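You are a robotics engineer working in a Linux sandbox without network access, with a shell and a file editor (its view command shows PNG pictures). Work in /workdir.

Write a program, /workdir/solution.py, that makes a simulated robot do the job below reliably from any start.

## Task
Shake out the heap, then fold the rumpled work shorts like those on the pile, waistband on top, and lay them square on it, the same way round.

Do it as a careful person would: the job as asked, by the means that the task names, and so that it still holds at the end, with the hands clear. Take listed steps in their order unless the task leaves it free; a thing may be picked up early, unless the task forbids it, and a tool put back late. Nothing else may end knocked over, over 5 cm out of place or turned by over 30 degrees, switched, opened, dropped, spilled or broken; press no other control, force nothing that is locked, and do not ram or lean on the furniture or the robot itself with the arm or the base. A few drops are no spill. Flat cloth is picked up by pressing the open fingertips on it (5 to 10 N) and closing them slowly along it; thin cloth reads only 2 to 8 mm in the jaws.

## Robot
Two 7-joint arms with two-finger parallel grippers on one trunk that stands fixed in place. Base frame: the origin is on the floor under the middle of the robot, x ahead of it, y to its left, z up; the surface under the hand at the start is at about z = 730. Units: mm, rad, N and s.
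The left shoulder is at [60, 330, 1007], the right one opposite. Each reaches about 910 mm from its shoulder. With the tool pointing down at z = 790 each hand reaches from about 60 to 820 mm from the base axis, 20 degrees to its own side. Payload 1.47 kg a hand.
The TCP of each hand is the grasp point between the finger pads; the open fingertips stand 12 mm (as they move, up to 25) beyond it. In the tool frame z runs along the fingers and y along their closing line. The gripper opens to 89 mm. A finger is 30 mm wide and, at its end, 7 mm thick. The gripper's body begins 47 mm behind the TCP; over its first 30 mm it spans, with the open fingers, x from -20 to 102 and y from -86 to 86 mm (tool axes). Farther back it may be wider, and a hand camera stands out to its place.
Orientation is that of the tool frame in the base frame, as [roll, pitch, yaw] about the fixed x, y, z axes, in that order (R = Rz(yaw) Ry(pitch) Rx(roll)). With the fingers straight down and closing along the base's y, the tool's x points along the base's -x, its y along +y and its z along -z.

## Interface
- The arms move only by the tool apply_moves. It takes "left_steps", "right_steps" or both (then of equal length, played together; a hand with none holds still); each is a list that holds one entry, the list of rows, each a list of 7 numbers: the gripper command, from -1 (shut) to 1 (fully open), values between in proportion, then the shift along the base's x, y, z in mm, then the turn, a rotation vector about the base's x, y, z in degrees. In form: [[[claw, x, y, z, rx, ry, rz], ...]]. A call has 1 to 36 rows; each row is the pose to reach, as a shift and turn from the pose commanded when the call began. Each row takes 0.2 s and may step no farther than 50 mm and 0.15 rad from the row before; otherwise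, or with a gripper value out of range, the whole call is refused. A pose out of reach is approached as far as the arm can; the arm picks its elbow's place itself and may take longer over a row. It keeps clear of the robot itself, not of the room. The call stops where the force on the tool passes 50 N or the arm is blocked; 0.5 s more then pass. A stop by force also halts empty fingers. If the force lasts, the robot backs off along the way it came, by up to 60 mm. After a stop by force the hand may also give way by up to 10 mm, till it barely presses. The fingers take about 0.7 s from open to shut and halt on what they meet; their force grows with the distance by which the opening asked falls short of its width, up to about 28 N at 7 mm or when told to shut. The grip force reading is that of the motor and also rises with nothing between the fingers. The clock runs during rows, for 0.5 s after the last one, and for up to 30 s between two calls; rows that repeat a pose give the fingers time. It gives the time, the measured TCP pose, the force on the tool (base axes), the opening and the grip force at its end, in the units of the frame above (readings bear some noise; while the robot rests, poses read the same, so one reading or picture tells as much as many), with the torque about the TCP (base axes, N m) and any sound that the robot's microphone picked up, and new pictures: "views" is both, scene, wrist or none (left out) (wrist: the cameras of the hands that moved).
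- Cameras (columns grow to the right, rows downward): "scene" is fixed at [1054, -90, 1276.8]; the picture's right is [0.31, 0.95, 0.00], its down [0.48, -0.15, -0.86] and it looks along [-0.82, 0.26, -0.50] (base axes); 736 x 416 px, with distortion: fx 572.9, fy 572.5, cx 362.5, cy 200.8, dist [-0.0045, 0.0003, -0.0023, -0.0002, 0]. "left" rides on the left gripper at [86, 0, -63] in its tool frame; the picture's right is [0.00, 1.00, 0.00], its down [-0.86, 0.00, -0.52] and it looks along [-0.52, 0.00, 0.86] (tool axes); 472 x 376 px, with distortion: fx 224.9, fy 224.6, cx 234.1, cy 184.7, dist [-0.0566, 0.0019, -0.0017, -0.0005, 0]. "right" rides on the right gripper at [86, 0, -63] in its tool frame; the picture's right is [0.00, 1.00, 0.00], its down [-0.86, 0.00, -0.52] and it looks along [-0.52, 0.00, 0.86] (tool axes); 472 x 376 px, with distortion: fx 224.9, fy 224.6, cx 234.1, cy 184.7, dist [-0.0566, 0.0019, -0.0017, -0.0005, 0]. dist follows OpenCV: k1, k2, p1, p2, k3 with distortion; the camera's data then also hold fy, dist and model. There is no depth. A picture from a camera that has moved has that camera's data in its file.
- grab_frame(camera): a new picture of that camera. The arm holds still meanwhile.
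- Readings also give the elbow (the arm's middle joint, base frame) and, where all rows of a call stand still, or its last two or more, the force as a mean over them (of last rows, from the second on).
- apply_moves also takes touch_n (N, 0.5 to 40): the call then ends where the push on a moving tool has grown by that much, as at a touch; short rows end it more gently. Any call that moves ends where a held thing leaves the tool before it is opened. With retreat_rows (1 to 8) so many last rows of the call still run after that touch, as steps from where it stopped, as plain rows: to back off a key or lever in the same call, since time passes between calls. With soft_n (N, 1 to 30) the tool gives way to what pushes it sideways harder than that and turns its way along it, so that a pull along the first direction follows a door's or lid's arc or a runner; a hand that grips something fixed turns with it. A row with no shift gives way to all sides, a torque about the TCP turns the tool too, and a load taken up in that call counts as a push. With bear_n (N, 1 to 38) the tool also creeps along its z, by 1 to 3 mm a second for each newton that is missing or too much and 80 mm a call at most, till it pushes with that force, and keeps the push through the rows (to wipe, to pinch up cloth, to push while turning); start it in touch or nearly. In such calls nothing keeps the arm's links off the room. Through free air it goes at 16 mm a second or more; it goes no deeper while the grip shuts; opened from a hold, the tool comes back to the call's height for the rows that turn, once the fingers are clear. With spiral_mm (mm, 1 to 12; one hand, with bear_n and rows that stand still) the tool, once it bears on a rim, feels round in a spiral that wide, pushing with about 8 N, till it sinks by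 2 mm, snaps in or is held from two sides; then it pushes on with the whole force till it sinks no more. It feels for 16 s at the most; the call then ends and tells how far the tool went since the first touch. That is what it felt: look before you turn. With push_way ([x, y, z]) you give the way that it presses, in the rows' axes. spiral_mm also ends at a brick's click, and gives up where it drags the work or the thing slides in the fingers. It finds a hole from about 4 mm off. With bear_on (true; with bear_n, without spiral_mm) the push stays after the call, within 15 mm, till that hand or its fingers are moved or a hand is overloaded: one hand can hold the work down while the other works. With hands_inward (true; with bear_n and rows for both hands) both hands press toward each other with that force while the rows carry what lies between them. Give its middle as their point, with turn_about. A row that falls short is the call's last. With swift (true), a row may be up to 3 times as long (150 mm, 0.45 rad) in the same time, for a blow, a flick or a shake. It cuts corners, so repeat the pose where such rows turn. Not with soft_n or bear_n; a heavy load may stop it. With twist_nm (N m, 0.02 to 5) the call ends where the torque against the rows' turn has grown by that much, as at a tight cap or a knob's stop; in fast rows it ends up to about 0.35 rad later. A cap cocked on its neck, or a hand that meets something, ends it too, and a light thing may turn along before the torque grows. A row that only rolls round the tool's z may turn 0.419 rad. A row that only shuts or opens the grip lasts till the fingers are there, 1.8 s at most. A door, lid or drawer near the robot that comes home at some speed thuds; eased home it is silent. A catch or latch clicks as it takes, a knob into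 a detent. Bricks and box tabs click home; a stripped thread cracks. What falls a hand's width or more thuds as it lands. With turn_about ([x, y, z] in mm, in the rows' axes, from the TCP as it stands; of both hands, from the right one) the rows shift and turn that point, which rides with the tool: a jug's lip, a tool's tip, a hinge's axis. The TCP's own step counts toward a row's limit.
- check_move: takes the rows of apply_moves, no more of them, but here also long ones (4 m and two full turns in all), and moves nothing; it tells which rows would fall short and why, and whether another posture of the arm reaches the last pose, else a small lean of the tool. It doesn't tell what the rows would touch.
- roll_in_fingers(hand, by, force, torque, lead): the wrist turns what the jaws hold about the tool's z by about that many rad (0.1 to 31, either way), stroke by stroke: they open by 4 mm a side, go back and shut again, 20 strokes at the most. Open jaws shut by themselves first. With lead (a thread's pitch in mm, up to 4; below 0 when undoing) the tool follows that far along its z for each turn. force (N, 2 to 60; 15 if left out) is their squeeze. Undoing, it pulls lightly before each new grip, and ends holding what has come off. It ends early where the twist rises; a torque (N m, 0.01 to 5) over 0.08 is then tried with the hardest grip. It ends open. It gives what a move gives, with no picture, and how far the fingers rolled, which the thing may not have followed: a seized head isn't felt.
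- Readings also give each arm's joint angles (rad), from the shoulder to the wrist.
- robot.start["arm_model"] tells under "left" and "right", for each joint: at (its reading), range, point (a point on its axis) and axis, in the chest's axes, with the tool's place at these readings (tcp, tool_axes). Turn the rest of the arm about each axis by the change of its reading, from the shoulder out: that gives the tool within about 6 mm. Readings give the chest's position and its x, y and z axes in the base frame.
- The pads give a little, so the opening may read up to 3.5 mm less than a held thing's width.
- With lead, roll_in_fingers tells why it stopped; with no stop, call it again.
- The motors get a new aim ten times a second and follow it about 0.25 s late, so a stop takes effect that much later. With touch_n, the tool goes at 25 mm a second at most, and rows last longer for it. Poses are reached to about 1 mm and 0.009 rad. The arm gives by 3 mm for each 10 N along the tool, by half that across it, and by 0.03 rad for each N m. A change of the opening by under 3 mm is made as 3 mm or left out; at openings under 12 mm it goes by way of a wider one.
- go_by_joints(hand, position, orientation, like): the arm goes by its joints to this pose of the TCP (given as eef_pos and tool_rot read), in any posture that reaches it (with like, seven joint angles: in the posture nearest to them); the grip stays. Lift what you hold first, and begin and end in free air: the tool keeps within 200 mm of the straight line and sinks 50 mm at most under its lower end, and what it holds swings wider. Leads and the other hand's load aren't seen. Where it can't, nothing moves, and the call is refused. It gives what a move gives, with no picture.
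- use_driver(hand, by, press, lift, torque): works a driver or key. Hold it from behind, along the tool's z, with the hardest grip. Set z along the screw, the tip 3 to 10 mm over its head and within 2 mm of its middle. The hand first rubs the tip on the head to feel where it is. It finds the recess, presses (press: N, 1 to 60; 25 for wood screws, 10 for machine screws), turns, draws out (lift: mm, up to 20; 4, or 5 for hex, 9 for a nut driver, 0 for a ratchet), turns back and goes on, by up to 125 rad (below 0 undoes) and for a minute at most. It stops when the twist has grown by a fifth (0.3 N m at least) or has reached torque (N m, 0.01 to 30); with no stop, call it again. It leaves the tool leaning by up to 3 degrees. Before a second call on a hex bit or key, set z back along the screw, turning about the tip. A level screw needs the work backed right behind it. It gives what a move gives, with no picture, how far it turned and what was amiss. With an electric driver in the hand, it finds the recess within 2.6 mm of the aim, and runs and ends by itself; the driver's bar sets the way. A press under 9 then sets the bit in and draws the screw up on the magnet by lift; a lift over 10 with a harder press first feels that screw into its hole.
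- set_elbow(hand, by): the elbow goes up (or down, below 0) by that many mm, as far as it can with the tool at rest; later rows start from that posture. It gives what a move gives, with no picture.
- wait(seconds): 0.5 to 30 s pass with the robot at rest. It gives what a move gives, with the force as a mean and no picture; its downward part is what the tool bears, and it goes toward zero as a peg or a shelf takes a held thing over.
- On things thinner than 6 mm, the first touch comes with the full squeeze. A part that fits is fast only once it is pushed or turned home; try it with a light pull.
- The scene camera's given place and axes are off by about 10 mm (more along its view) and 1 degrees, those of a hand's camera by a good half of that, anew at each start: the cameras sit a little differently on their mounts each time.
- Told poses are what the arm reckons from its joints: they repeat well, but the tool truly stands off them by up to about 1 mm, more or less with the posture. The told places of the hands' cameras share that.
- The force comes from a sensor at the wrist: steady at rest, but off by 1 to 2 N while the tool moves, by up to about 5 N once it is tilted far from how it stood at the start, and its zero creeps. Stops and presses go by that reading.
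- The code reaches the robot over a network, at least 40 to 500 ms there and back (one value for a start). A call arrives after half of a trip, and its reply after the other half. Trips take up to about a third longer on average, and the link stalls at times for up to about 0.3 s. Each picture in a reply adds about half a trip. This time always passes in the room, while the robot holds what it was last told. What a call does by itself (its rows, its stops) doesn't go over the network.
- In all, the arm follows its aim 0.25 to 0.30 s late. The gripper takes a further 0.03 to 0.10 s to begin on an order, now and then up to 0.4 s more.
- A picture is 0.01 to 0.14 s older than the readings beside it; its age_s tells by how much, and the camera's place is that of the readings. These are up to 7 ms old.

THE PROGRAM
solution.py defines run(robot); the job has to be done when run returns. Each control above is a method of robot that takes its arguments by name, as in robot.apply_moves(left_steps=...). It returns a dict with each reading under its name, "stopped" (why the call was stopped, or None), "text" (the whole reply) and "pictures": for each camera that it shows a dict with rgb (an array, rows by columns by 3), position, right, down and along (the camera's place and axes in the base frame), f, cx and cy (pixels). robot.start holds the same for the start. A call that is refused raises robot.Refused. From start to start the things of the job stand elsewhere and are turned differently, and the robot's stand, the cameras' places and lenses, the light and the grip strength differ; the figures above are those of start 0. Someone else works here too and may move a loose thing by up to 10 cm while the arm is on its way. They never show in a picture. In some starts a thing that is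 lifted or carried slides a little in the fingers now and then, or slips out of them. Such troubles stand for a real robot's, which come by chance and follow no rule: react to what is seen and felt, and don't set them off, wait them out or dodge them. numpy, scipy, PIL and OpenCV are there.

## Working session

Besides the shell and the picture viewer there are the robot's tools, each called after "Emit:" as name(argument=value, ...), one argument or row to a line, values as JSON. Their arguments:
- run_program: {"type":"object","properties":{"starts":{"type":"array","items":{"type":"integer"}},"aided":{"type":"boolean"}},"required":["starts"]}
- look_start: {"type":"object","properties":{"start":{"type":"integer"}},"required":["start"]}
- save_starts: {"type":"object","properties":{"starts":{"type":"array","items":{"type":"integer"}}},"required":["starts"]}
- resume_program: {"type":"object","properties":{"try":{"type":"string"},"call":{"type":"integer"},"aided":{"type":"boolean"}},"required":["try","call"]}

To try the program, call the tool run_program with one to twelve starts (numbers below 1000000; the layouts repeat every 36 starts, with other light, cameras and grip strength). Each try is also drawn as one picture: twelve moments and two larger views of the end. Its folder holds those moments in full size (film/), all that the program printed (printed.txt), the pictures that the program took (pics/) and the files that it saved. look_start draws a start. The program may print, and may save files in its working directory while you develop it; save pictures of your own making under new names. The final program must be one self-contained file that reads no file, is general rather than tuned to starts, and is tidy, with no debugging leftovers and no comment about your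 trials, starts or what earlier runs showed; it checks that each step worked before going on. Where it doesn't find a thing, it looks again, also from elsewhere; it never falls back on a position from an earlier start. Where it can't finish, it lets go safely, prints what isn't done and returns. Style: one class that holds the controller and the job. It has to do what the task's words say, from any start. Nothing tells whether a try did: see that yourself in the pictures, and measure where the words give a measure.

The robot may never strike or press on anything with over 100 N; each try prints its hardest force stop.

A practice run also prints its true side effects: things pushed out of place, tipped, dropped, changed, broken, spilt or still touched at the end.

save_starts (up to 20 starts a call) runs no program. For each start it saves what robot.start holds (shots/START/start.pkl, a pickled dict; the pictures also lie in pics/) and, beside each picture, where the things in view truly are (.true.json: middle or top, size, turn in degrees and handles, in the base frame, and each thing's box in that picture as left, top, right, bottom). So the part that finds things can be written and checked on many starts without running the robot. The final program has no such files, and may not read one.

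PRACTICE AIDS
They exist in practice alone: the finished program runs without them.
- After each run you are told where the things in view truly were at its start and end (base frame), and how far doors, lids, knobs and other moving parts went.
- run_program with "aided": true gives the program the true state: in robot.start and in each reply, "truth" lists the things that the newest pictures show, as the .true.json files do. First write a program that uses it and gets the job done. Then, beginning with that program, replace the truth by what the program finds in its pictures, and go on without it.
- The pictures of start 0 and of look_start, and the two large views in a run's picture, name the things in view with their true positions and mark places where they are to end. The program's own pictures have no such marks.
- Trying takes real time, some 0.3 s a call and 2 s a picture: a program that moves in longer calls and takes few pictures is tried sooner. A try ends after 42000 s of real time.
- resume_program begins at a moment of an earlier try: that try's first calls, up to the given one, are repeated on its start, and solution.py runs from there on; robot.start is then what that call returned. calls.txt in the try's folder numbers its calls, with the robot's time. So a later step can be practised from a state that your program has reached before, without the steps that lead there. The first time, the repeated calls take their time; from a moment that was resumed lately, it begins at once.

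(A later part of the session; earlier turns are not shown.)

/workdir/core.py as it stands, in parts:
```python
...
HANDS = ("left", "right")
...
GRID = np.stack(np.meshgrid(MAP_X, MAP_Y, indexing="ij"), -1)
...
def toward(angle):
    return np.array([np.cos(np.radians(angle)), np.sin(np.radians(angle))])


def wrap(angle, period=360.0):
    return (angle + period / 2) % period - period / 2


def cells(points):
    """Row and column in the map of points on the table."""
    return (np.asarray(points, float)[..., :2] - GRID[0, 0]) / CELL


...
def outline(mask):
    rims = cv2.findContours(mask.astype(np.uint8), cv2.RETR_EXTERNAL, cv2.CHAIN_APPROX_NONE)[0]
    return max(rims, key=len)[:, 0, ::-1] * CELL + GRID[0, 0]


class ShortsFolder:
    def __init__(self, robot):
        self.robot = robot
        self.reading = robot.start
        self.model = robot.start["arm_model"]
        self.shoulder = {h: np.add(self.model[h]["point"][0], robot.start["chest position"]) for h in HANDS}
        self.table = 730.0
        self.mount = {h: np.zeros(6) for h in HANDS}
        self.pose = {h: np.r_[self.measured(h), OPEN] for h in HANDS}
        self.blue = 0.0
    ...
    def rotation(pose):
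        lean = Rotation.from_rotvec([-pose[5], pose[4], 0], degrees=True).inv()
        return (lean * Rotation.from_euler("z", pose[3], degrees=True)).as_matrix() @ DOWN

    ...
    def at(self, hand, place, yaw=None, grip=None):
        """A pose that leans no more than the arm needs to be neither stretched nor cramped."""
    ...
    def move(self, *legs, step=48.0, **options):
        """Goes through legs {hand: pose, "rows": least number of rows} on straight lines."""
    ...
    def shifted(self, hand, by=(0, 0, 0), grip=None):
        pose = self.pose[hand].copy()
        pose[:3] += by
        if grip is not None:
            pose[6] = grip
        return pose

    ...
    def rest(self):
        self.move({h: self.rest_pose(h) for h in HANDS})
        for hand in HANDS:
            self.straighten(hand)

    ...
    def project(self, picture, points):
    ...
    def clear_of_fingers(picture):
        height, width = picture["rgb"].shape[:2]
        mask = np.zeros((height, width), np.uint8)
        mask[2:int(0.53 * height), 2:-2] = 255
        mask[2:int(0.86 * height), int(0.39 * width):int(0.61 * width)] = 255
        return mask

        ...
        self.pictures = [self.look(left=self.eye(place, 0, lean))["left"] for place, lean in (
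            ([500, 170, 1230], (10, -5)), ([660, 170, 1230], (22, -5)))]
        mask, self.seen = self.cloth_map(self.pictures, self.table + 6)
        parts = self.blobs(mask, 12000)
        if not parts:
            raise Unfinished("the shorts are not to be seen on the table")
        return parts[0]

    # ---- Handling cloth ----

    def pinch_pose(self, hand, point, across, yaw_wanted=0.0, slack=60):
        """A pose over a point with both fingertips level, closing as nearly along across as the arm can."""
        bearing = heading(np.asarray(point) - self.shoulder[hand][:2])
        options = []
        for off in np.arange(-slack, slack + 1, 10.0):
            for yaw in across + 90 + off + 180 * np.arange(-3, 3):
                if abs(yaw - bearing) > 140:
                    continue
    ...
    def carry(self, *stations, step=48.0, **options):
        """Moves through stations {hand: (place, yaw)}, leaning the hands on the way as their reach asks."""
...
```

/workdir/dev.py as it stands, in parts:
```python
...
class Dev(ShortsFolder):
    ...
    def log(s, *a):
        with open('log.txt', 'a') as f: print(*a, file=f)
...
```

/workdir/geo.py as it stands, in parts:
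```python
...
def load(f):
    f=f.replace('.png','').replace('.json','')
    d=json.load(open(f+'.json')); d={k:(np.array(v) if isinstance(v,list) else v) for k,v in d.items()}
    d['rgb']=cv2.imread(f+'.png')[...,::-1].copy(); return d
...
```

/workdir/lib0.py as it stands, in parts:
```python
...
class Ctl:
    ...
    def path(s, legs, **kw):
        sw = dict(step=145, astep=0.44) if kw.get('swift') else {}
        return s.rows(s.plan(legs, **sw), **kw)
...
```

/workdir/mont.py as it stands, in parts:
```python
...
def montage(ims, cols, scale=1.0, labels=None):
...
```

```bash
cd /workdir && cat dev.py exp.py mk.sh tops.py mont.py geo.py && ls runs && cat fake.py kin.py
```

```text
import os, pickle, time, json
class Tap:
    def __init__(s, robot, owner):
        s.r = robot; s.start = robot.start; s.Refused = robot.Refused; s.n = 0; s.o = owner; s.truth = None; s.t0 = time.time()
    def __getattr__(s, name):
        def call(**kw):
            t0 = time.time(); s.n += 1
            try: l = getattr(s.r, name)(**kw)
            except s.Refused as e:
                s.o.log('REFUSED', s.n, name, e); raise
            if name == 'check_move': return l
            for t in l.get('truth') or []:
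                if t['name'] == 'blue work shorts': s.truth = t
            if 't' not in l: return l
            notes = [x[:170] for x in l['text'].split('\n') if (':' not in x[:26] and not x.startswith(('left joints', 'right joints'))) or 'sound' in x]
            opts = {k: v for k, v in kw.items() if not k.endswith('_steps') and k not in ('views', 'like', 'position', 'orientation')}
            s.o.log('#%d' % s.n, name[:5], opts or '', 't%.1f' % l['t'], 'r%.0f' % (time.time()-t0), *['%s%s F%s w%s/%.0f e%d q%s' % (h[0], np.round(l[h+'_eef_pos']).astype(int).tolist(), l[h+'_wrist_force'], l[h+'_width'], l[h+'_finger_force'], l[h+'_elbow'][1], np.round(np.array(l[h+'_joint angles'])[[2,4,6]], 1).tolist()) for h in HANDS if h+'_steps' in kw or kw.get('hand') == h], *notes)
            return l
        return call

class Dev(ShortsFolder):
    KEEP = ('robot', 'reading', 'pictures')
    def __init__(s, robot, state=None):
        s.k = 0
        tap = Tap(robot, s)
        if state is None: super().__init__(tap)
        else:
            s.__dict__.update(pickle.load(open(state, 'rb'))); s.robot = tap; s.reading = robot.start; tap.n = s.calls
    def log(s, *a):
        with open('log.txt', 'a') as f: print(*a, file=f)
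    def note(s, *a):
        s.log('==', *a); print(*a, flush=True)
    def save(s, tag=''):
        s.calls = s.robot.n
        pickle.dump({k: v for k, v in s.__dict__.items() if k not in s.KEEP}, open('state_%d.pkl' % s.calls, 'wb'))
        s.log('== saved', tag, 'call', s.calls)
    def draw(s, tag, mask=None, marks=(), polys=(), pictures=None, height=None):
        pictures = pictures or s.pictures
        tot = np.zeros(GRID.shape[:2]+(3,)); W = np.zeros(GRID.shape[:2])
        for p in pictures:
            c, sh = s.top_view(p, height or s.table+6); w = sh*(1e-12+ndimage.distance_transform_edt(sh)**3); tot += c*w[..., None]; W += w
        im = np.clip(tot/np.maximum(W, 1e-13)[..., None]*1.35, 0, 255).astype(np.uint8)
        px = lambda p: tuple(int(round(v)) for v in cells(p)[::-1])
        if mask is not None and mask.any():
            for p in outline(mask)[::4]: im[px(p)[::-1]] = (255, 255, 0)
        for poly in polys: cv2.polylines(im, [np.array([px(p) for p in poly])], True, (0, 255, 255), 1)
        t = s.robot.truth
        if t:
            for p, col in zip(t['own_corners']+[t['neck']], [(255, 0, 0), (255, 128, 0), (0, 255, 0), (0, 160, 0), (255, 255, 255)]): cv2.circle(im, px(p), 3, col, -1)
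        for p in marks: cv2.drawMarker(im, px(p), (255, 0, 255), cv2.MARKER_TILTED_CROSS, 10, 2)
        s.k += 1
        im = np.ascontiguousarray(im[::-1, ::-1, ::-1])
        cv2.putText(im, '%s c%d %s' % (tag, s.robot.n, t['lies_open'] if t else ''), (im.shape[1]-330, im.shape[0]-6), 0, 0.5, (255, 255, 255), 1, cv2.LINE_AA)
        cv2.imwrite('top_%02d.png' % s.k, im)
        pickle.dump(dict(mask=mask, truth=t, pictures=pictures, mount=s.mount, table=s.table, pile_rim=s.pile_rim, tag=tag), open('top_%02d.pkl' % s.k, 'wb'))

def spread(s, a, b, taut):
    """a, b: (point, out)"""
    best = None
    for l, r in ((a, b), (b, a)):
        turn = wrap(90-heading(l[0]-r[0]))
        grips = {}; cost = 0.8*abs(turn)
        for h, (p, out) in zip(HANDS, (l, r)):
            pose, c = s.pinch_pose(h, p, heading(out)+90, -turn+(-30 if h == 'left' else 30)); grips[h] = (p, pose); cost += c
        if best is None or cost < best[0]: best = (cost, turn, grips)
    cost, turn, grips = best
    s.log('pair', cost, turn, grips)
    ok = s.pinch(grips)
    gap = np.linalg.norm(a[0]-b[0]); s.note('pinched', ok, round(gap), s.reading['left_width'], s.reading['right_width'])
    gap = min(gap, 440)
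    yaw = {h: np.clip(s.pose[h][3]+turn, -100, 100) for h in HANDS}
    side = {'left': 1, 'right': -1}
    def st(x, z): return {h: ([x, 150+side[h]*gap/2, z], yaw[h]) for h in HANDS}
    s.carry({h: (s.pose[h][:3]+[0, 0, 150], None) for h in HANDS}, st(520, 1150), st(560, 1330))
    if taut:
        s.move({h: s.shifted(h, [0, side[h]*(490-gap)/2, 0]) for h in HANDS}, touch_n=4)
        gap = s.pose['left'][1]-s.pose['right'][1]-8; s.note('gap', round(gap))
    s.shake(HANDS)
    s.carry(st(770, 1320), views='scene')
    s.carry(st(260, 775))
    held = [s.pose[h][:2].copy() for h in HANDS]
    s.let_go(HANDS)
    return held

def run(robot):
    s = Dev(robot)
    s.get_bearings(); s.note('table', s.table, os.getcwd(), os.path.exists('/workdir/core.py'))
    m = s.survey(); s.save()
    cen = GRID[m].mean(0); rim = outline(m); far = rim[np.argmax(np.linalg.norm(rim-cen, axis=1))]
    p, out = s.corner(m, far, unit(far-cen)); s.draw('heap', m, [p])
    pose, c = s.pinch_pose('left', p, heading(out)+90)
    ok = s.pinch({'left': (p, pose)}, 70, 150); s.note('pinched', ok, s.reading['left_width'])
    s.carry({'left': ([*p, 950], None)}, {'left': ([600, 150, 1400], 0)})
    s.shake(['left'])
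    s.carry({'left': ([780, 130, 1360], None)}, {'left': ([270, 130, 790], None)})
    held = [s.pose['left'][:2].copy()]
    s.let_go(['left'])
    for k in range(3):
        m = s.survey(); s.save()
        rim = outline(m); cen = GRID[m].mean(0)
        far = rim[np.argmax(np.min([np.linalg.norm(rim-h, axis=1) for h in held], 0))]
        a = s.corner(m, far, unit(far-cen), 30)
        h = min(held, key=lambda h: np.linalg.norm(h-far))
        b = s.corner(m, h, unit(h-cen), 50)
        s.draw('round%d' % k, m, [a[0], b[0]])
        held = spread(s, a, b, k > 0)
    m = s.survey(); s.save(); s.draw('end', m)
    s.note('real', round(time.time()-s.robot.t0))
cat core.py dev.py exp.py > solution.py; python3 -m py_compile solution.py; date
import sys,glob,cv2
from mont import montage
# tops.py scale cols dirs...
ims=[];lab=[]
sc,cols=float(sys.argv[1]),int(sys.argv[2])
for d in sys.argv[3:]:
    sel=None
    if ':' in d: d,sel=d.split(':')
    fs=sorted(glob.glob(d+'/top_*.png'))
    if sel: fs=[fs[int(i)] for i in sel.split(',') if -len(fs)<=int(i)<len(fs)]
    for f in fs: ims.append(cv2.imread(f)[40:,210:]); lab.append(d.split('/')[-1]+' '+f[-6:-4])
cv2.imwrite('tmp/a.png',montage(ims,cols,sc,lab))
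import sys, cv2, numpy as np
def montage(ims, cols, scale=1.0, labels=None):
    out=[]
    h=max(i.shape[0] for i in ims); w=max(i.shape[1] for i in ims)
    for k,i in enumerate(ims):
        if i.ndim==2: i=cv2.cvtColor(i,cv2.COLOR_GRAY2BGR)
        c=np.zeros((h,w,3),np.uint8); c[:i.shape[0],:i.shape[1]]=i
        c=cv2.resize(c,None,fx=scale,fy=scale,interpolation=cv2.INTER_AREA if scale<1 else cv2.INTER_CUBIC)
        if labels: cv2.putText(c,str(labels[k]),(4,16),0,0.5,(0,255,255),1,cv2.LINE_AA)
        out.append(c)
    while len(out)%cols: out.append(np.zeros_like(out[0]))
    return np.vstack([np.hstack(out[i:i+cols]) for i in range(0,len(out),cols)])
if __name__=='__main__':
    o,cols,scale=sys.argv[1],int(sys.argv[2]),float(sys.argv[3])
    fs=sys.argv[4:]
    cv2.imwrite(o,montage([cv2.imread(f) for f in fs],cols,scale,['/'.join(f.split('/')[-3::2]) for f in fs]))
import numpy as np, cv2, json
def load(f):
    f=f.replace('.png','').replace('.json','')
    d=json.load(open(f+'.json')); d={k:(np.array(v) if isinstance(v,list) else v) for k,v in d.items()}
    d['rgb']=cv2.imread(f+'.png')[...,::-1].copy(); return d
def project(c,P):
    P=np.asarray(P,float); q=P-c['position']
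    z=q@c['along']; x=q@c['right']/z; y=q@c['down']/z
    k1,k2,p1,p2,k3=c['dist']; r2=x*x+y*y; f=1+k1*r2+k2*r2**2+k3*r2**3
    xd=x*f+2*p1*x*y+p2*(r2+2*x*x); yd=y*f+p1*(r2+2*y*y)+2*p2*x*y
    u=c['f']*xd+c['cx']; v=c['fy']*yd+c['cy']
    bad=(z<=0)|(r2>4)
    return np.stack([np.where(bad,-1e4,u),np.where(bad,-1e4,v)],-1)
def ray(c,uv):
    K=np.array([[c['f'],0,c['cx']],[0,c['fy'],c['cy']],[0,0,1]])
    n=cv2.undistortPointsIter(np.asarray(uv,float).reshape(-1,1,2),K,np.asarray(c['dist'],float),None,None,(3,30,1e-8)).reshape(-1,2)
    return n[:,:1]*c['right']+n[:,1:]*c['down']+c['along']
def onplane(c,uv,z):
    d=ray(c,uv); return c['position']+d*((z-c['position'][2])/d[:,2:])
def top(c,z=730,x=(150,1000),y=(-250,900),res=1.0):
    xs=np.arange(x[1],x[0],-res); ys=np.arange(y[1],y[0],-res)
    X,Y=np.meshgrid(xs,ys,indexing='ij'); uv=project(c,np.stack([X,Y,np.full_like(X,z)],-1)).astype(np.float32)
    return cv2.remap(c['rgb'],uv[...,0],uv[...,1],cv2.INTER_CUBIC)
def grid(im,x=(150,1000),y=(-250,900),res=1.0,step=100):
    im=im.copy()
    for a in range(int(np.ceil(x[0]/step))*step,x[1],step):
        r=int((x[1]-a)/res); cv2.putText(im,str(a),(2,r+4),0,0.4,(255,255,0),1,cv2.LINE_AA)
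        for b in range(int(np.ceil(y[0]/step))*step,y[1],step):
            cv2.drawMarker(im,(int((y[1]-b)/res),r),(255,255,0),cv2.MARKER_CROSS,5)
    for b in range(int(np.ceil(y[0]/step))*step,y[1],step):
        cv2.putText(im,str(b),(int((y[1]-b)/res)-12,im.shape[0]-4),0,0.4,(255,255,0),1,cv2.LINE_AA)
    return im
003_start1
004_start11
005_start11
006_start11
007_start0
007_start1
007_start2
008_start0
008_start1
008_start2
009_start14
009_start21
009_start31
009_start7
010_start0
010_start1
010_start10
010_start13
010_start2
010_start7
"""kinematic dry run of solution.py with recorded pictures: checks row limits, reach and crashes"""
import sys, pickle, numpy as np, runpy, os
from scipy.spatial.transform import Rotation as Rot
sys.path.insert(0,'/workdir')
import core
s=pickle.load(open('/workdir/shots/0/start.pkl','rb'))
class R: start=s
f=core.ShortsFolder(R)
for h in core.HANDS:
    print(f.pose[h].round(1), np.abs(f.rotation(f.pose[h])-Rot.from_euler('xyz',s[h+'_tool_rot']).as_matrix()).max())
p=np.array([500,200,900,40,20,-10,1.]); print(f.rotation(p).round(2))
f.reading=dict(s); f.reading['left_tool_rot']=Rot.from_matrix(f.rotation(p)).as_euler('xyz'); f.reading['left_joint angles']=[0]*7; print(f.measured('left'))
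from lib0 import Arm
A={h:Arm(s['arm_model'][h],np.array([0,0,1007.])) for h in core.HANDS}
def chk(h,p):
    q,e=A[h].ik(p[:3],f.rotation(p)); pts=A[h].fk(q)[2]; print(h,p.round(),q.round(2),round(e,1),round(np.linalg.norm(pts[4]-pts[0])),round(f.stretch_of(h,p)))
for h,pl in [('left',[600,150,1400]),('left',[780,130,1360]),('left',[270,130,790]),('left',[770,390,1320]),('right',[770,-90,1320]),('right',[770,50,1320]),('left',[260,390,775]),('right',[260,-90,775])]:
    chk(h,f.at(h,pl,0))
for a in (([500, 170, 1230],0,(10, -5)), ([660, 170, 1230],0,(22, -5))): chk('left',f.eye(*a))
for a,b in (
            (([560, 620, 1180], 0, (25, 0)), ([560, -20, 1180], 20, (18, 15))),
            (([540, 640, 1100], 60, (20, 5)), ([540, -20, 1100], 80, (10, 25))),
            (([620, 440, 1150], -60, (10, -10)), ([580, -20, 1130], -30, (12, 5))),
            (([700, 520, 1100], 0, (0, 5)), ([680, -80, 1100], 20, (-5, 20))),
            (([580, 380, 1200], -10, (35, 5)), ([580, -150, 1150], 30, (25, 30)))):
    chk('left',f.eye(*a)); chk('right',f.eye(*b))
import time; t=time.time(); print(f.pinch_pose('left',np.array([820.,200]),90),time.time()-t); t=time.time(); f.at('left',[500,200,900]); print(time.time()-t)
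import numpy as np, pickle
from scipy.spatial.transform import Rotation as Rot
class Arm:
    def __init__(s, m, chest=(0,0,1007.)):
        s.at=np.array(m['at']); s.lim=np.array(m['range']); s.pt=np.array(m['point'])+chest; s.ax=np.array(m['axis']); s.ax/=np.linalg.norm(s.ax,axis=1)[:,None]
        s.tcp=np.array(m['tcp'])+chest; s.R=np.array(m['tool_axes']).T
    def fk(s,q):
        R=np.eye(3); t=np.zeros(3); pts=[]; axs=[]
        for i in range(7):
            p=R@s.pt[i]+t; a=R@s.ax[i]; pts.append(p); axs.append(a)
            Q=Rot.from_rotvec(a*(q[i]-s.at[i])).as_matrix(); R=Q@R; t=Q@(t-p)+p
        return R@s.tcp+t, R@s.R, np.array(pts), np.array(axs)
if __name__=='__main__':
    s=pickle.load(open('shots/11/start.pkl','rb'))
    for h,q in (('left',[-0.501, 0.367, 0.129, 1.18, -0.258, 2.075, 2.705]),('right',[0.323, 0.367, -0.003, 1.028, 0.201, 2.241, -2.738])):
        a=Arm(s['arm_model'][h]); p,R,pts,axs=a.fk(q); print(p.round(1),Rot.from_matrix(R).as_euler('xyz').round(3))
        p,R,pts,axs=a.fk(np.zeros(7)); print(p.round(1),R.round(2)); print(pts.round(1)); print(axs.round(2)); print(a.lim)
```

```bash
cd /workdir && python3 tops.py 0.62 5 runs/010_start0 runs/010_start1 runs/010_start10 runs/010_start13 runs/010_start7 && ls runs/010_start0 runs/010_start0/pics | head -60; cat shots/0/pics/*scene.true.json
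```

```text
runs/010_start0:
calls.txt
film
film.png
log.txt
pics
printed.txt
solution.py
state_12.pkl
state_23.pkl
state_35.pkl
state_48.pkl
state_61.pkl
top_01.pkl
top_01.png
top_02.pkl
top_02.png
top_03.pkl
top_03.png
top_04.pkl
top_04.png
top_05.pkl
top_05.png

runs/010_start0/pics:
000_left.json
000_left.png
000_right.json
000_right.png
000_scene.json
000_scene.png
005_left.json
005_left.png
005_right.json
005_right.png
006_left.json
006_left.png
006_right.json
006_right.png
008_left.json
008_left.png
008_right.json
008_right.png
009_left.json
009_left.png
009_right.json
009_right.png
011_left.json
011_left.png
011_right.json
011_right.png
015_left.json
015_left.png
016_left.json
016_left.png
030_left.json
030_left.png
032_left.json
032_left.png
042_scene.json
{"time_s": 0.0, "things": [{"name": "blue work shorts", "centre": [545.0, 196.0, 763.0], "corners": [[426.0, 256.0, 740.0], [507.0, 82.0, 731.0], [666.0, 232.0, 741.0], [558.0, 330.0, 736.0]], "top_z": 852.0, "own_corners": [[596.0, 187.0, 731.0], [591.0, 305.0, 731.0], [482.0, 318.0, 733.0], [456.0, 169.0, 733.0]], "lies_open": 0.18, "neck": [528.0, 273.0, 731.0], "box": [352, 271, 539, 402]}]}
```

View /workdir/tmp/a.png

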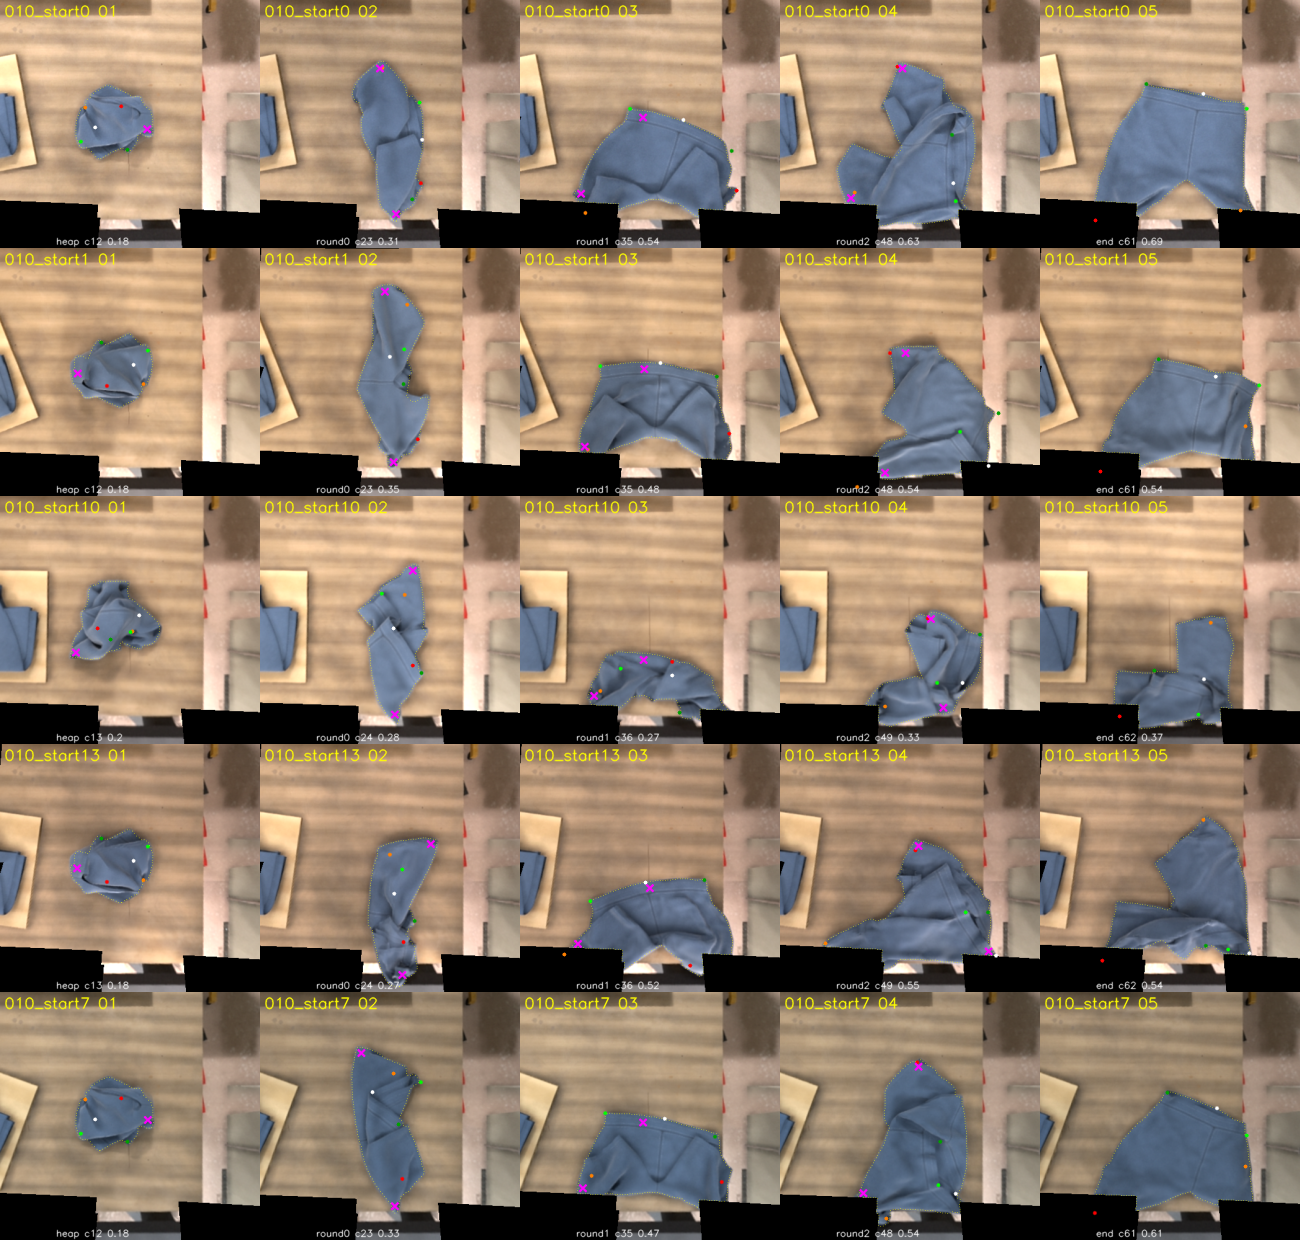

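View /workdir/start0/pics/000_scene.png

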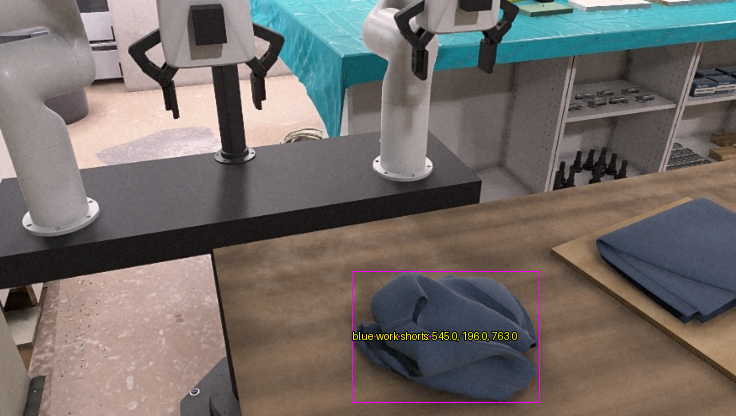

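```bash
cd /workdir && cat > tmp/v1.py <<'E'
import sys,pickle,numpy as np,cv2
sys.path.insert(0,'/workdir')
import core
from mont import montage
st=pickle.load(open('shots/0/start.pkl','rb'))
class R: start=st
f=core.ShortsFolder(R)
ims=[]
for p in ['runs/010_start0/top_05.pkl','runs/010_start1/top_03.pkl','runs/010_start0/top_04.pkl','runs/010_start13/top_05.pkl']:
    d=pickle.load(open(p,'rb')); f.mount=d['mount']; f.table=d['table']
    pic=d['pictures'][1]
    X,Y=np.meshgrid(np.arange(800,200,-1.),np.arange(520,-130,-1.),indexing='ij')
    u,v=f.project(pic,np.dstack([X,Y,np.full(X.shape,736.)]))
    c=cv2.remap(pic['rgb'],u,v,cv2.INTER_CUBIC)
    g=c.astype(np.float32).mean(2); g=np.log(g+5); g=g-cv2.GaussianBlur(g,(0,0),12)
    ims.append(np.clip(128+g*700,0,255).astype(np.uint8))
    print(d['truth'])
cv2.imwrite('tmp/a.png',montage(ims,2))
print(st['arm_model']['left']['range'])
E
python3 tmp/v1.py; python3 - <<'E'
import json,glob
for s in range(36):
    out=[]
    for f in glob.glob(f'/workdir/shots/{s}/pics/*.true.json'):
        for t in json.load(open(f))['things']:
            if t['name']!='blue work shorts' and t['name'] not in [o[0] for o in out]: out.append((t['name'],{k:v for k,v in t.items() if k not in('name','box')}))
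    if s<3: print(s,out)
E
```

```text
{'name': 'blue work shorts', 'centre': [418.0, 98.0, 733.0], 'corners': [[223.0, 406.0, 750.0], [239.0, -128.0, 710.0], [605.0, -92.0, 721.0], [667.0, 238.0, 750.0]], 'top_z': 773.0, 'own_corners': [[227.0, 399.0, 738.0], [260.0, -67.0, 738.0], [589.0, -88.0, 690.0], [668.0, 237.0, 740.0]], 'lies_open': 0.69, 'neck': [635.0, 51.0, 732.0]}
{'name': 'blue work shorts', 'centre': [390.0, 141.0, 742.0], 'corners': [[227.0, 382.0, 747.0], [248.0, -88.0, 767.0], [523.0, -59.0, 734.0], [558.0, 320.0, 739.0]], 'top_z': 789.0, 'own_corners': [[339.0, -97.0, 719.0], [289.0, 361.0, 736.0], [558.0, 320.0, 739.0], [524.0, -57.0, 742.0]], 'lies_open': 0.48, 'neck': [569.0, 126.0, 732.0]}
{'name': 'blue work shorts', 'centre': [440.0, 140.0, 743.0], 'corners': [[211.0, 326.0, 749.0], [246.0, -30.0, 758.0], [689.0, 54.0, 739.0], [739.0, 197.0, 732.0]], 'top_z': 802.0, 'own_corners': [[725.0, 200.0, 731.0], [318.0, 338.0, 731.0], [290.0, 11.0, 768.0], [505.0, 24.0, 755.0]], 'lies_open': 0.63, 'neck': [349.0, 21.0, 759.0]}
{'name': 'blue work shorts', 'centre': [390.0, 106.0, 744.0], 'corners': [[230.0, 407.0, 747.0], [217.0, -96.0, 741.0], [650.0, -29.0, 739.0], [552.0, 211.0, 741.0]], 'top_z': 806.0, 'own_corners': [[239.0, 378.0, 736.0], [694.0, 51.0, 734.0], [276.0, -28.0, 731.0], [289.0, 44.0, 761.0]], 'lies_open': 0.54, 'neck': [264.0, -96.0, 747.0]}
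[[-3.05433, 3.05433], [-2.02458, 2.05949], [-3.05433, 3.05433], [-0.05236, 3.15905], [-3.05433, 3.05433], [-1.65806, 3.10669], [-3.05433, 3.05433]]
0 []
1 []
2 []
```

View /workdir/tmp/a.png

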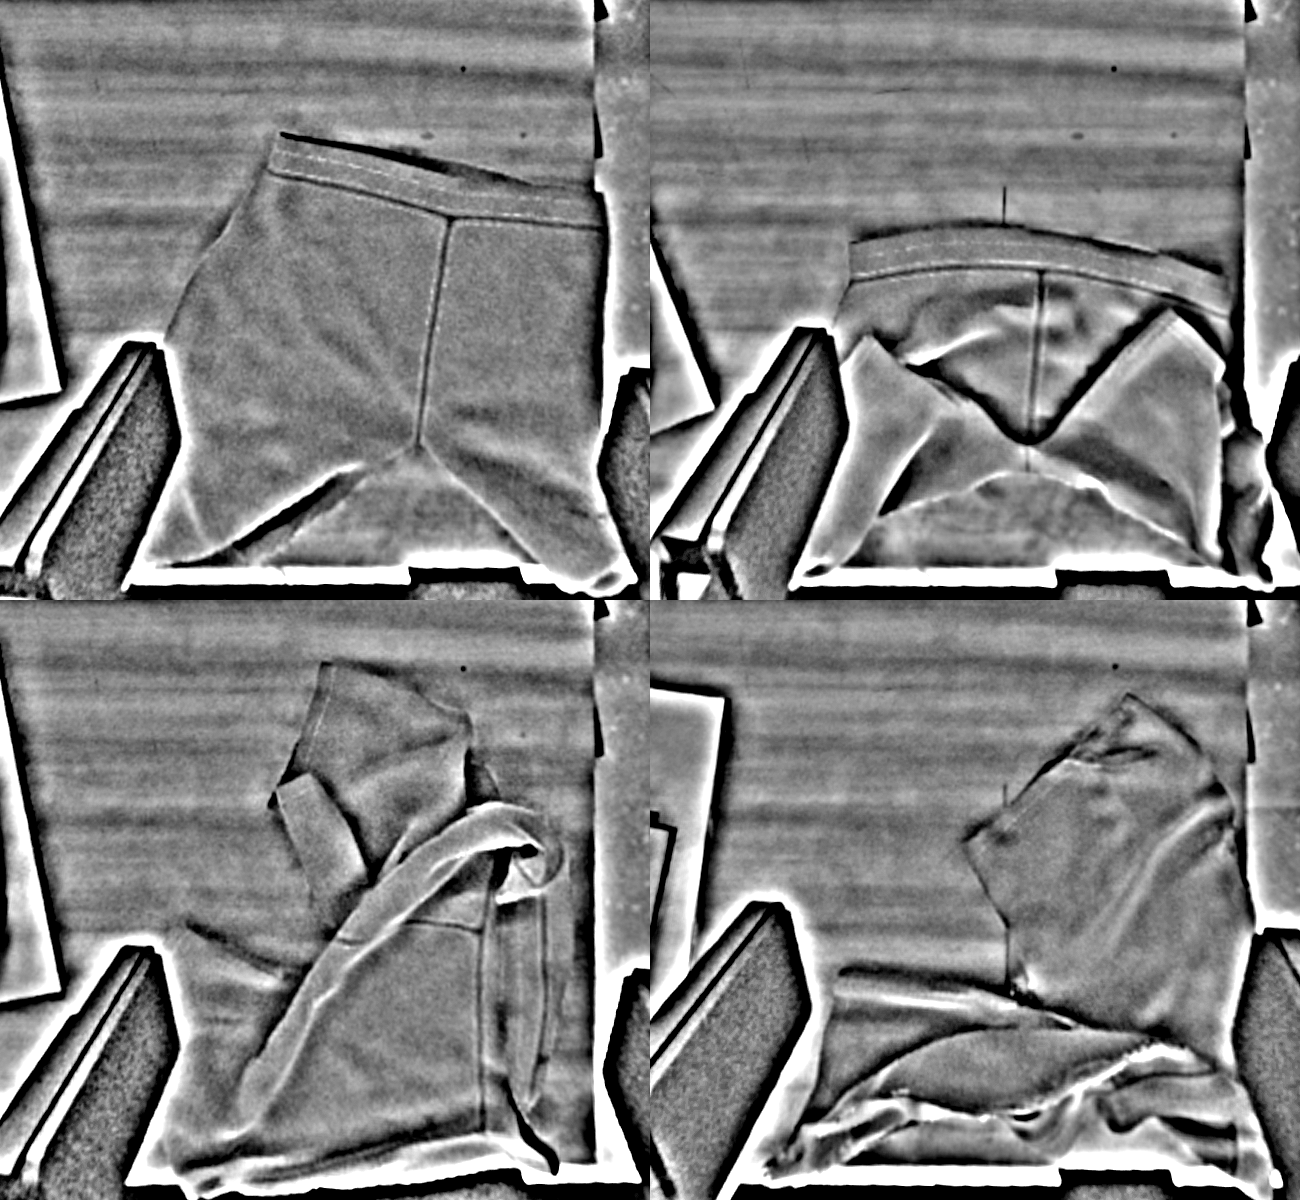

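```bash
cd /workdir && python3 - <<'E'
import re
s=open('core.py').read()
s=s.replace('''class ShortsFolder:
''','''def smooth_rim(mask, step=4.0):
    """Evenly spaced points counter-clockwise round a silhouette."""
    rim = ndimage.gaussian_filter1d(outline(mask), 1.5, axis=0, mode="wrap")
    if cv2.contourArea(rim.astype(np.float32), True) < 0:
        rim = rim[::-1]
    rim = np.vstack([rim, rim[:1]])
    way = np.r_[0, np.cumsum(np.linalg.norm(np.diff(rim, axis=0), axis=1))]
    return np.column_stack([np.interp(np.arange(0, way[-1], step), way, c) for c in rim.T])


def bends(rim, reach=7):
    """How sharply a rim turns at each point (degrees, convex above 0), and the way out there."""
    before, after = rim - np.roll(rim, reach, 0), np.roll(rim, -reach, 0) - rim
    first = np.degrees(np.arctan2(before[:, 1], before[:, 0]))
    turn = wrap(np.degrees(np.arctan2(after[:, 1], after[:, 0])) - first)
    return turn, toward(first + turn / 2 - 90).T


class ShortsFolder:
''')
s=s.replace('''    # ---- Handling cloth ----
''','''    def band_marks(self, rim, pictures, height):
        """For each point of a rim, how clearly the waistband's seam runs along inside it."""
        depths = np.arange(22, 62, 2.0)
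        points = rim[:, None] - bends(rim, 4)[1][:, None] * depths[:, None]
        best = np.zeros(len(rim))
        for pic in pictures:
            u, v = self.project(pic, np.dstack([points, np.full(points.shape[:2], height)]))
            shade = cv2.remap(np.log(pic["rgb"].mean(2) + 5).astype(np.float32), u, v, cv2.INTER_CUBIC)
            shown = cv2.remap(self.clear_of_fingers(pic), u, v, cv2.INTER_NEAREST).all(1)
            line = np.minimum(shade[:, :-6], shade[:, 6:]) - shade[:, 3:-3] - 0.5 * abs(shade[:, :-6] - shade[:, 6:])
            line = ndimage.maximum_filter1d(line, 2, axis=1) * shown[:, None]
            best = np.maximum(best, ndimage.median_filter(line, (9, 1), mode="wrap").max(1))
        return best

    # ---- Handling cloth ----
''')
open('core.py','w').write(s)
E
cat > off.py <<'E'
import sys,pickle,numpy as np,cv2,glob
sys.path.insert(0,'/workdir')
import core
from core import *
from mont import montage
st=pickle.load(open('/workdir/shots/0/start.pkl','rb'))
class R: start=st
def load(p):
    f=core.ShortsFolder(R); d=pickle.load(open(p,'rb')); f.mount=d['mount']; f.table=d['table']; f.pile_rim=d['pile_rim']; f.pictures=d['pictures']
    return f,d
def px(p): return tuple(int(round(v)) for v in (np.array(GRID.shape[:2])-1-cells(p))[::-1])
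def lab(p): return p.split('/')[-2][:3]+'_'+p.split('/')[-2][9:]+' '+p[-6:-4]
E
cat > tmp/v2.py <<'E'
import sys; sys.path.insert(0,'/workdir')
from off import *
ims=[];L=[]
for p in sorted(glob.glob('runs/010*/top_0[2-5].pkl')):
    f,d=load(p); im=cv2.imread(p[:-3]+'png'); rim=smooth_rim(d['mask']); b=f.band_marks(rim,d['pictures'],f.table+6)
    for q,v in zip(rim,b):
        if v>0.02: cv2.circle(im,px(q),2 if v<0.035 else 4,(0,0,255) if v>0.05 else (0,160,255),-1)
    ims.append(im[70:,230:]);L.append(lab(p))
cv2.imwrite('tmp/a.png',montage(ims,6,0.6,L))
E
python3 tmp/v2.py
```

```text
(no output)
```

View /workdir/tmp/a.png

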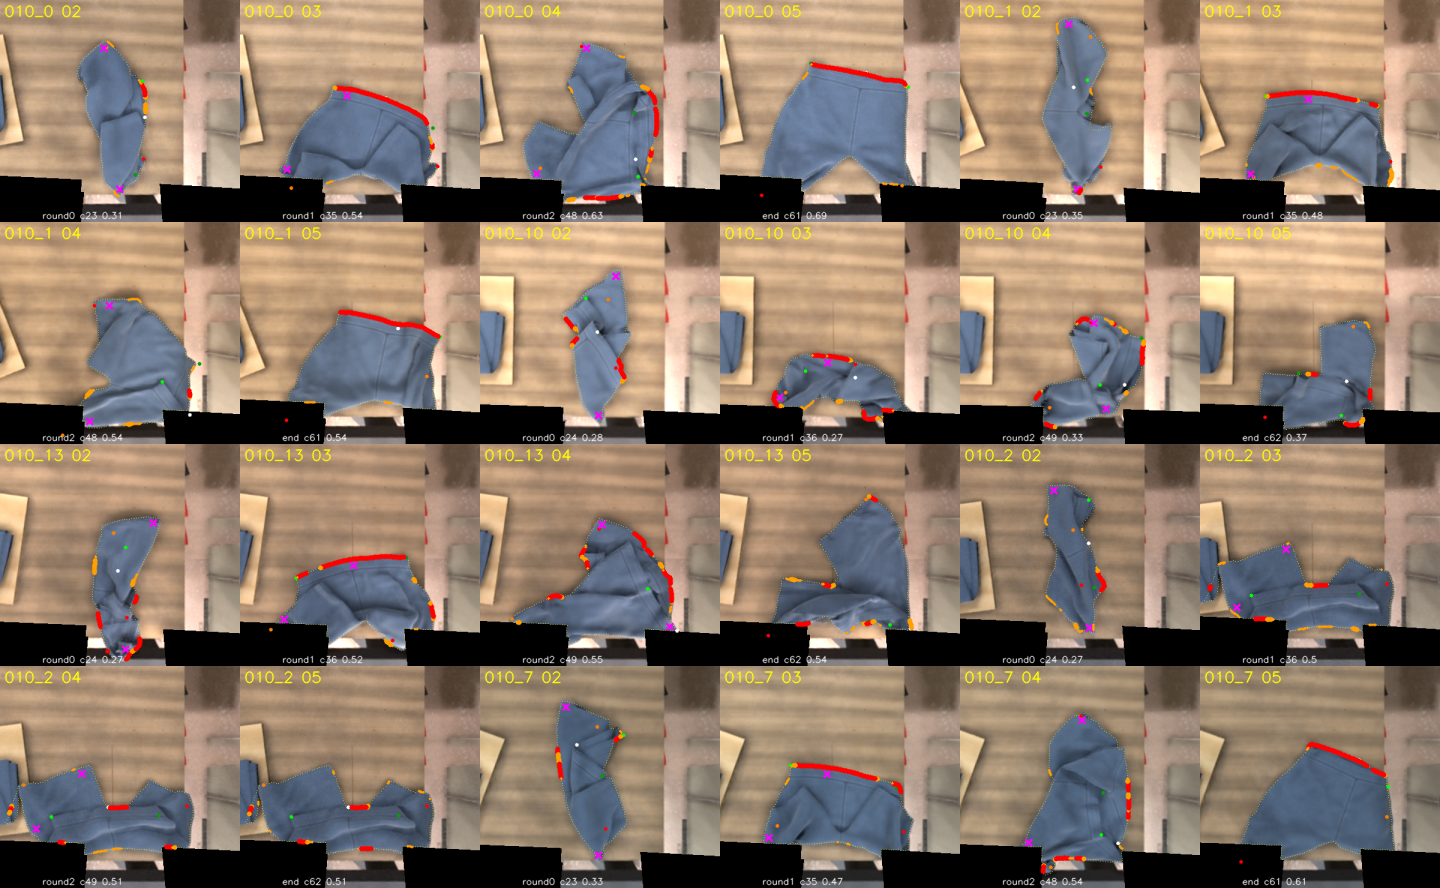

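```bash
cd /workdir && cat > exp.py <<'E'

def run(robot):
    s = Dev(robot)
    s.move({h: s.at(h, [s.pose[h][0], 400 if h == "left" else -180, 1080]) for h in HANDS}); s.rest()
    def chk(tag, *stations):
        steps = {}
        for h in stations[0]:
            st, back = s.pose[h], s.rotation(s.pose[h]).T
            steps[h+'_steps'] = [[[0, *(p[:3]-st[:3]).tolist(), *Rotation.from_matrix(s.rotation(p) @ back).as_rotvec(degrees=True).tolist()] for p in [s.at(h, *x[h]) for x in stations]]]
        try:
            r = s.robot.check_move(**steps); print(tag, {k: v for k, v in r.items() if k != 'pictures'})
        except s.robot.Refused as e: print(tag, 'REFUSED', e)
    L, R = HANDS
    hold = {L: ([560, 340, 1300], 90), R: ([560, -40, 1300], 90)}
    chk('bad', {L: ([344, 408, 760], 0), R: ([520, 251, 760], 0)})
    chk('A', hold, {L: ([690, 130, 1290], 45), R: ([420, -140, 1290], 45)}, {L: ([715, -60, 1260], 0), R: ([340, -60, 1260], 0)}, {L: ([715, 160, 1000], 0), R: ([340, 160, 1000], 0)}, {L: ([715, 380, 775], 0), R: ([340, 380, 775], 0)})
    s.carry(hold)
    s.carry({L: ([690, 130, 1290], 45), R: ([420, -140, 1290], 45)}, {L: ([715, -60, 1260], 0), R: ([340, -60, 1260], 0)}, views='scene')
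    s.carry({L: ([715, 160, 1050], 0), R: ([340, 160, 1050], 0)}, views='scene')
    s.carry({L: ([715, 380, 800], 0), R: ([340, 380, 800], 0)}, views='scene')
    s.move({h: s.shifted(h, [0, 0, 100]) for h in HANDS})
    s.carry({L: ([715, 380, 1000], 0), R: ([340, 0, 1000], 0)})
    s.rest()
E
sh mk.sh
```

```text
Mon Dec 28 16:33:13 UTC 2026
```

Emit:
run_program(
  starts=[11],
  aided=true,
)

```text
start 11: the program ran to its end; ended at 28 s after 11 calls; force stops 0; side effects: none; picture: runs/011_start11/film.png
truly, at the start (base frame, mm): blue work shorts middle [545.0, 224.0, 763.0], its own corners (two of the hem, then the upper outer ends) [[494.0, 233.0, 731.0], [499.0, 115.0, 731.0], [608.0, 102.0, 733.0], [634.0, 251.0, 733.0]], the middle of its top edge [562.0, 147.0, 731.0], 18% lying open; folded blue work shorts middle [491.0, 562.0, 766.0], turned -89.0 degrees; folded blue work shorts middle [483.0, 559.0, 750.0], turned -92.0 degrees; clothes board middle [495.0, 567.0, 736.0], turned -90.0 degrees
truly, at the end (base frame, mm): blue work shorts middle [545.0, 224.0, 763.0], its own corners (two of the hem, then the upper outer ends) [[494.0, 233.0, 731.0], [499.0, 115.0, 731.0], [608.0, 102.0, 733.0], [634.0, 251.0, 733.0]], the middle of its top edge [562.0, 147.0, 731.0], 18% lying open; folded blue work shorts middle [491.0, 562.0, 766.0], turned -89.0 degrees; folded blue work shorts middle [483.0, 559.0, 750.0], turned -92.0 degrees; clothes board middle [495.0, 567.0, 736.0], turned -90.0 degrees
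bad {'stopped': None, 'text': 'every row is in reach', 'every row is in reach': '', 'truth': [{'name': 'blue work shorts', 'centre': [545.0, 224.0, 763.0], 'corners': [[424.0, 188.0, 741.0], [532.0, 90.0, 736.0], [664.0, 164.0, 740.0], [583.0, 338.0, 731.0]], 'top_z': 852.0, 'own_corners': [[494.0, 233.0, 731.0], [499.0, 115.0, 731.0], [608.0, 102.0, 733.0], [634.0, 251.0, 733.0]], 'lies_open': 0.18, 'neck': [562.0, 147.0, 731.0]}, {'name': 'folded blue work shorts', 'centre': [491.0, 562.0, 766.0], 'size': [317.0, 278.0, 16.0], 'yaw': -89.0, 'tilt': 0, 'foot_top_z': [758.0, 774.0]}, {'name': 'folded blue work shorts', 'centre': [483.0, 559.0, 750.0], 'size': [317.0, 278.0, 16.0], 'yaw': -92.0, 'tilt': 0, 'foot_top_z': [739.0, 760.0]}, {'name': 'clothes board', 'centre': [495.0, 567.0, 736.0], 'size': [360.0, 360.0, 12.0], 'yaw': -90.0, 'tilt': 0, 'foot_top_z': [730.0, 742.0]}]}
A {'stopped': None, 'text': 'every row is in reach', 'every row is in reach': '', 'truth': [{'name': 'blue work shorts', 'centre': [545.0, 224.0, 763.0], 'corners': [[424.0, 188.0, 741.0], [532.0, 90.0, 736.0], [664.0, 164.0, 740.0], [583.0, 338.0, 731.0]], 'top_z': 852.0, 'own_corners': [[494.0, 233.0, 731.0], [499.0, 115.0, 731.0], [608.0, 102.0, 733.0], [634.0, 251.0, 733.0]], 'lies_open': 0.18, 'neck': [562.0, 147.0, 731.0]}, {'name': 'folded blue work shorts', 'centre': [491.0, 562.0, 766.0], 'size': [317.0, 278.0, 16.0], 'yaw': -89.0, 'tilt': 0, 'foot_top_z': [758.0, 774.0]}, {'name': 'folded blue work shorts', 'centre': [483.0, 559.0, 750.0], 'size': [317.0, 278.0, 16.0], 'yaw': -92.0, 'tilt': 0, 'foot_top_z': [739.0, 760.0]}, {'name': 'clothes board', 'centre': [495.0, 567.0, 736.0], 'size': [360.0, 360.0, 12.0], 'yaw': -90.0, 'tilt': 0, 'foot_top_z': [730.0, 742.0]}]}
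```

```bash
cd /workdir && cat runs/011_start11/log.txt; grep -h -i "other arm" -r runs/010_start2/log.txt | head -3; ls runs/011_start11/pics; python3 mont.py tmp/a.png 2 0.9 runs/011_start11/pics/0*scene.png; python3 - <<'E'
import pickle
for s in range(36):
    d=pickle.load(open(f'/workdir/shots/{s}/start.pkl','rb'))
print(d.keys())
E
ls shots/0 shots/0/pics
```

```text
#1 apply  t1.2 r2 l[456, 400, 1081] F[-0.5, 0.2, -0.2] w88.9/0 e308 q[0.2, 0.1, 2.9] r[453, -181, 1080] F[0.2, -0.2, -0.2] w88.9/0 e-334 q[-0.0, -0.0, -2.8]
#2 apply  t6.5 r6 l[480, 480, 1100] F[-0.4, 0.0, 0.0] w88.9/0 e340 q[-0.1, -0.0, -0.3] r[480, -260, 1049] F[0.0, 0.0, 0.0] w88.9/0 e-325 q[0.1, 0.0, 0.1]
#5 apply  t10.6 r4 l[561, 340, 1300] F[0.3, 0.4, 0.5] w88.9/0 e331 q[0.1, 0.0, 1.6] r[560, -40, 1300] F[-0.1, -0.3, -0.2] w88.9/0 e-295 q[0.3, -0.0, -1.0]
#6 apply  t15.3 r6 l[715, -60, 1260] F[0.3, 0.1, -0.1] w88.9/0 e265 q[0.3, -0.3, 0.7] r[340, -60, 1260] F[0.2, -0.2, 0.1] w88.9/0 e-303 q[0.4, 0.0, 0.7]
#7 apply  t17.9 r4 l[715, 160, 1049] F[0.2, 0.3, 0.3] w88.9/0 e308 q[0.3, -0.2, 0.4] r[340, 161, 1050] F[0.1, 0.3, -0.2] w88.9/0 e-225 q[0.6, -0.2, 1.2]
#8 apply  t21.3 r5 l[716, 379, 801] F[-0.3, -0.1, 0.1] w88.9/0 e385 q[0.3, -0.3, 0.1] r[340, 380, 800] F[0.0, -0.2, 0.0] w88.9/0 e-95 q[0.4, -0.5, 1.5]
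#9 apply  t23.4 r2 l[716, 380, 900] F[0.0, 0.0, 0.2] w88.9/0 e380 q[0.3, -0.2, 0.0] r[340, 380, 900] F[0.1, -0.2, 0.0] w88.9/0 e-110 q[0.5, -0.5, 1.4]
#10 apply  t26.0 r3 l[715, 380, 1000] F[-0.1, 0.5, 0.0] w88.9/0 e374 q[0.3, -0.2, 0.0] r[340, 0, 999] F[0.0, -0.4, 0.1] w88.9/0 e-307 q[0.5, 0.1, 0.8]
#11 apply  t28.2 r3 l[480, 480, 1100] F[0.3, 0.0, 0.3] w88.9/0 e331 q[0.2, 0.0, -0.4] r[480, -261, 1050] F[-0.1, -0.5, -0.2] w88.9/0 e-326 q[0.1, 0.0, 0.2]
#37 apply  t119.2 r5 l[344, 408, 862] F[1.1, 0.2, -0.3] w59.5/0 e319 q[0.6, -0.3, -0.5] r[520, 251, 857] F[-0.9, 0.1, 0.8] w58.8/0 e-116 q[0.2, -0.5, 1.2] left hand out of reach, approached as far as the arm can: row 16 (row 16: the arm would meet the other arm; short by 7.0 mm and 0.052 rad)
#38 apply  t122.1 r4 l[344, 408, 810] F[0.8, -0.3, -1.3] w59.5/0 e408 q[-1.9, -0.6, -0.2] r[519, 252, 795] F[-0.8, -0.2, 0.1] w58.8/0 e-108 q[0.2, -0.5, 1.2] left hand out of reach, approached as far as the arm can: row 2 (row 2: the arm would meet the other arm; short by 12.0 mm and 0.0 rad)
#50 apply  t163.6 r5 l[345, 410, 876] F[0.1, 0.1, -0.9] w59.5/0 e356 q[-0.6, -0.4, -0.6] r[510, 267, 869] F[-1.5, -0.3, 0.9] w59.2/0 e-102 q[-0.0, -0.4, 1.2] left hand out of reach, approached as far as the arm can: row 16 (row 16: the arm would meet the other arm; short by 15.0 mm and 0.122 rad) right hand out of reach, approached as far as the arm can: row 16 (row 16: the arm would meet the other arm; short by 7.0 mm and 0.035 rad)
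000_left.json
000_left.png
000_right.json
000_right.png
000_scene.json
000_scene.png
007_scene.json
007_scene.png
008_scene.json
008_scene.png
009_scene.json
009_scene.png
dict_keys(['stopped', 'text', 't', 'left_eef_pos', 'left_tool_rot', 'left_wrist_force', 'left_moment', 'left_width', 'left_finger_force', 'left_joint angles', 'left_elbow', 'right_eef_pos', 'right_tool_rot', 'right_wrist_force', 'right_moment', 'right_width', 'right_finger_force', 'right_joint angles', 'right_elbow', 'chest position', 'chest axes', 'pictures', 'arm_model'])
shots/0:
pics
start.pkl

shots/0/pics:
000_left.json
000_left.png
000_left.true.json
000_right.json
000_right.png
000_right.true.json
000_scene.json
000_scene.png
000_scene.true.json
```

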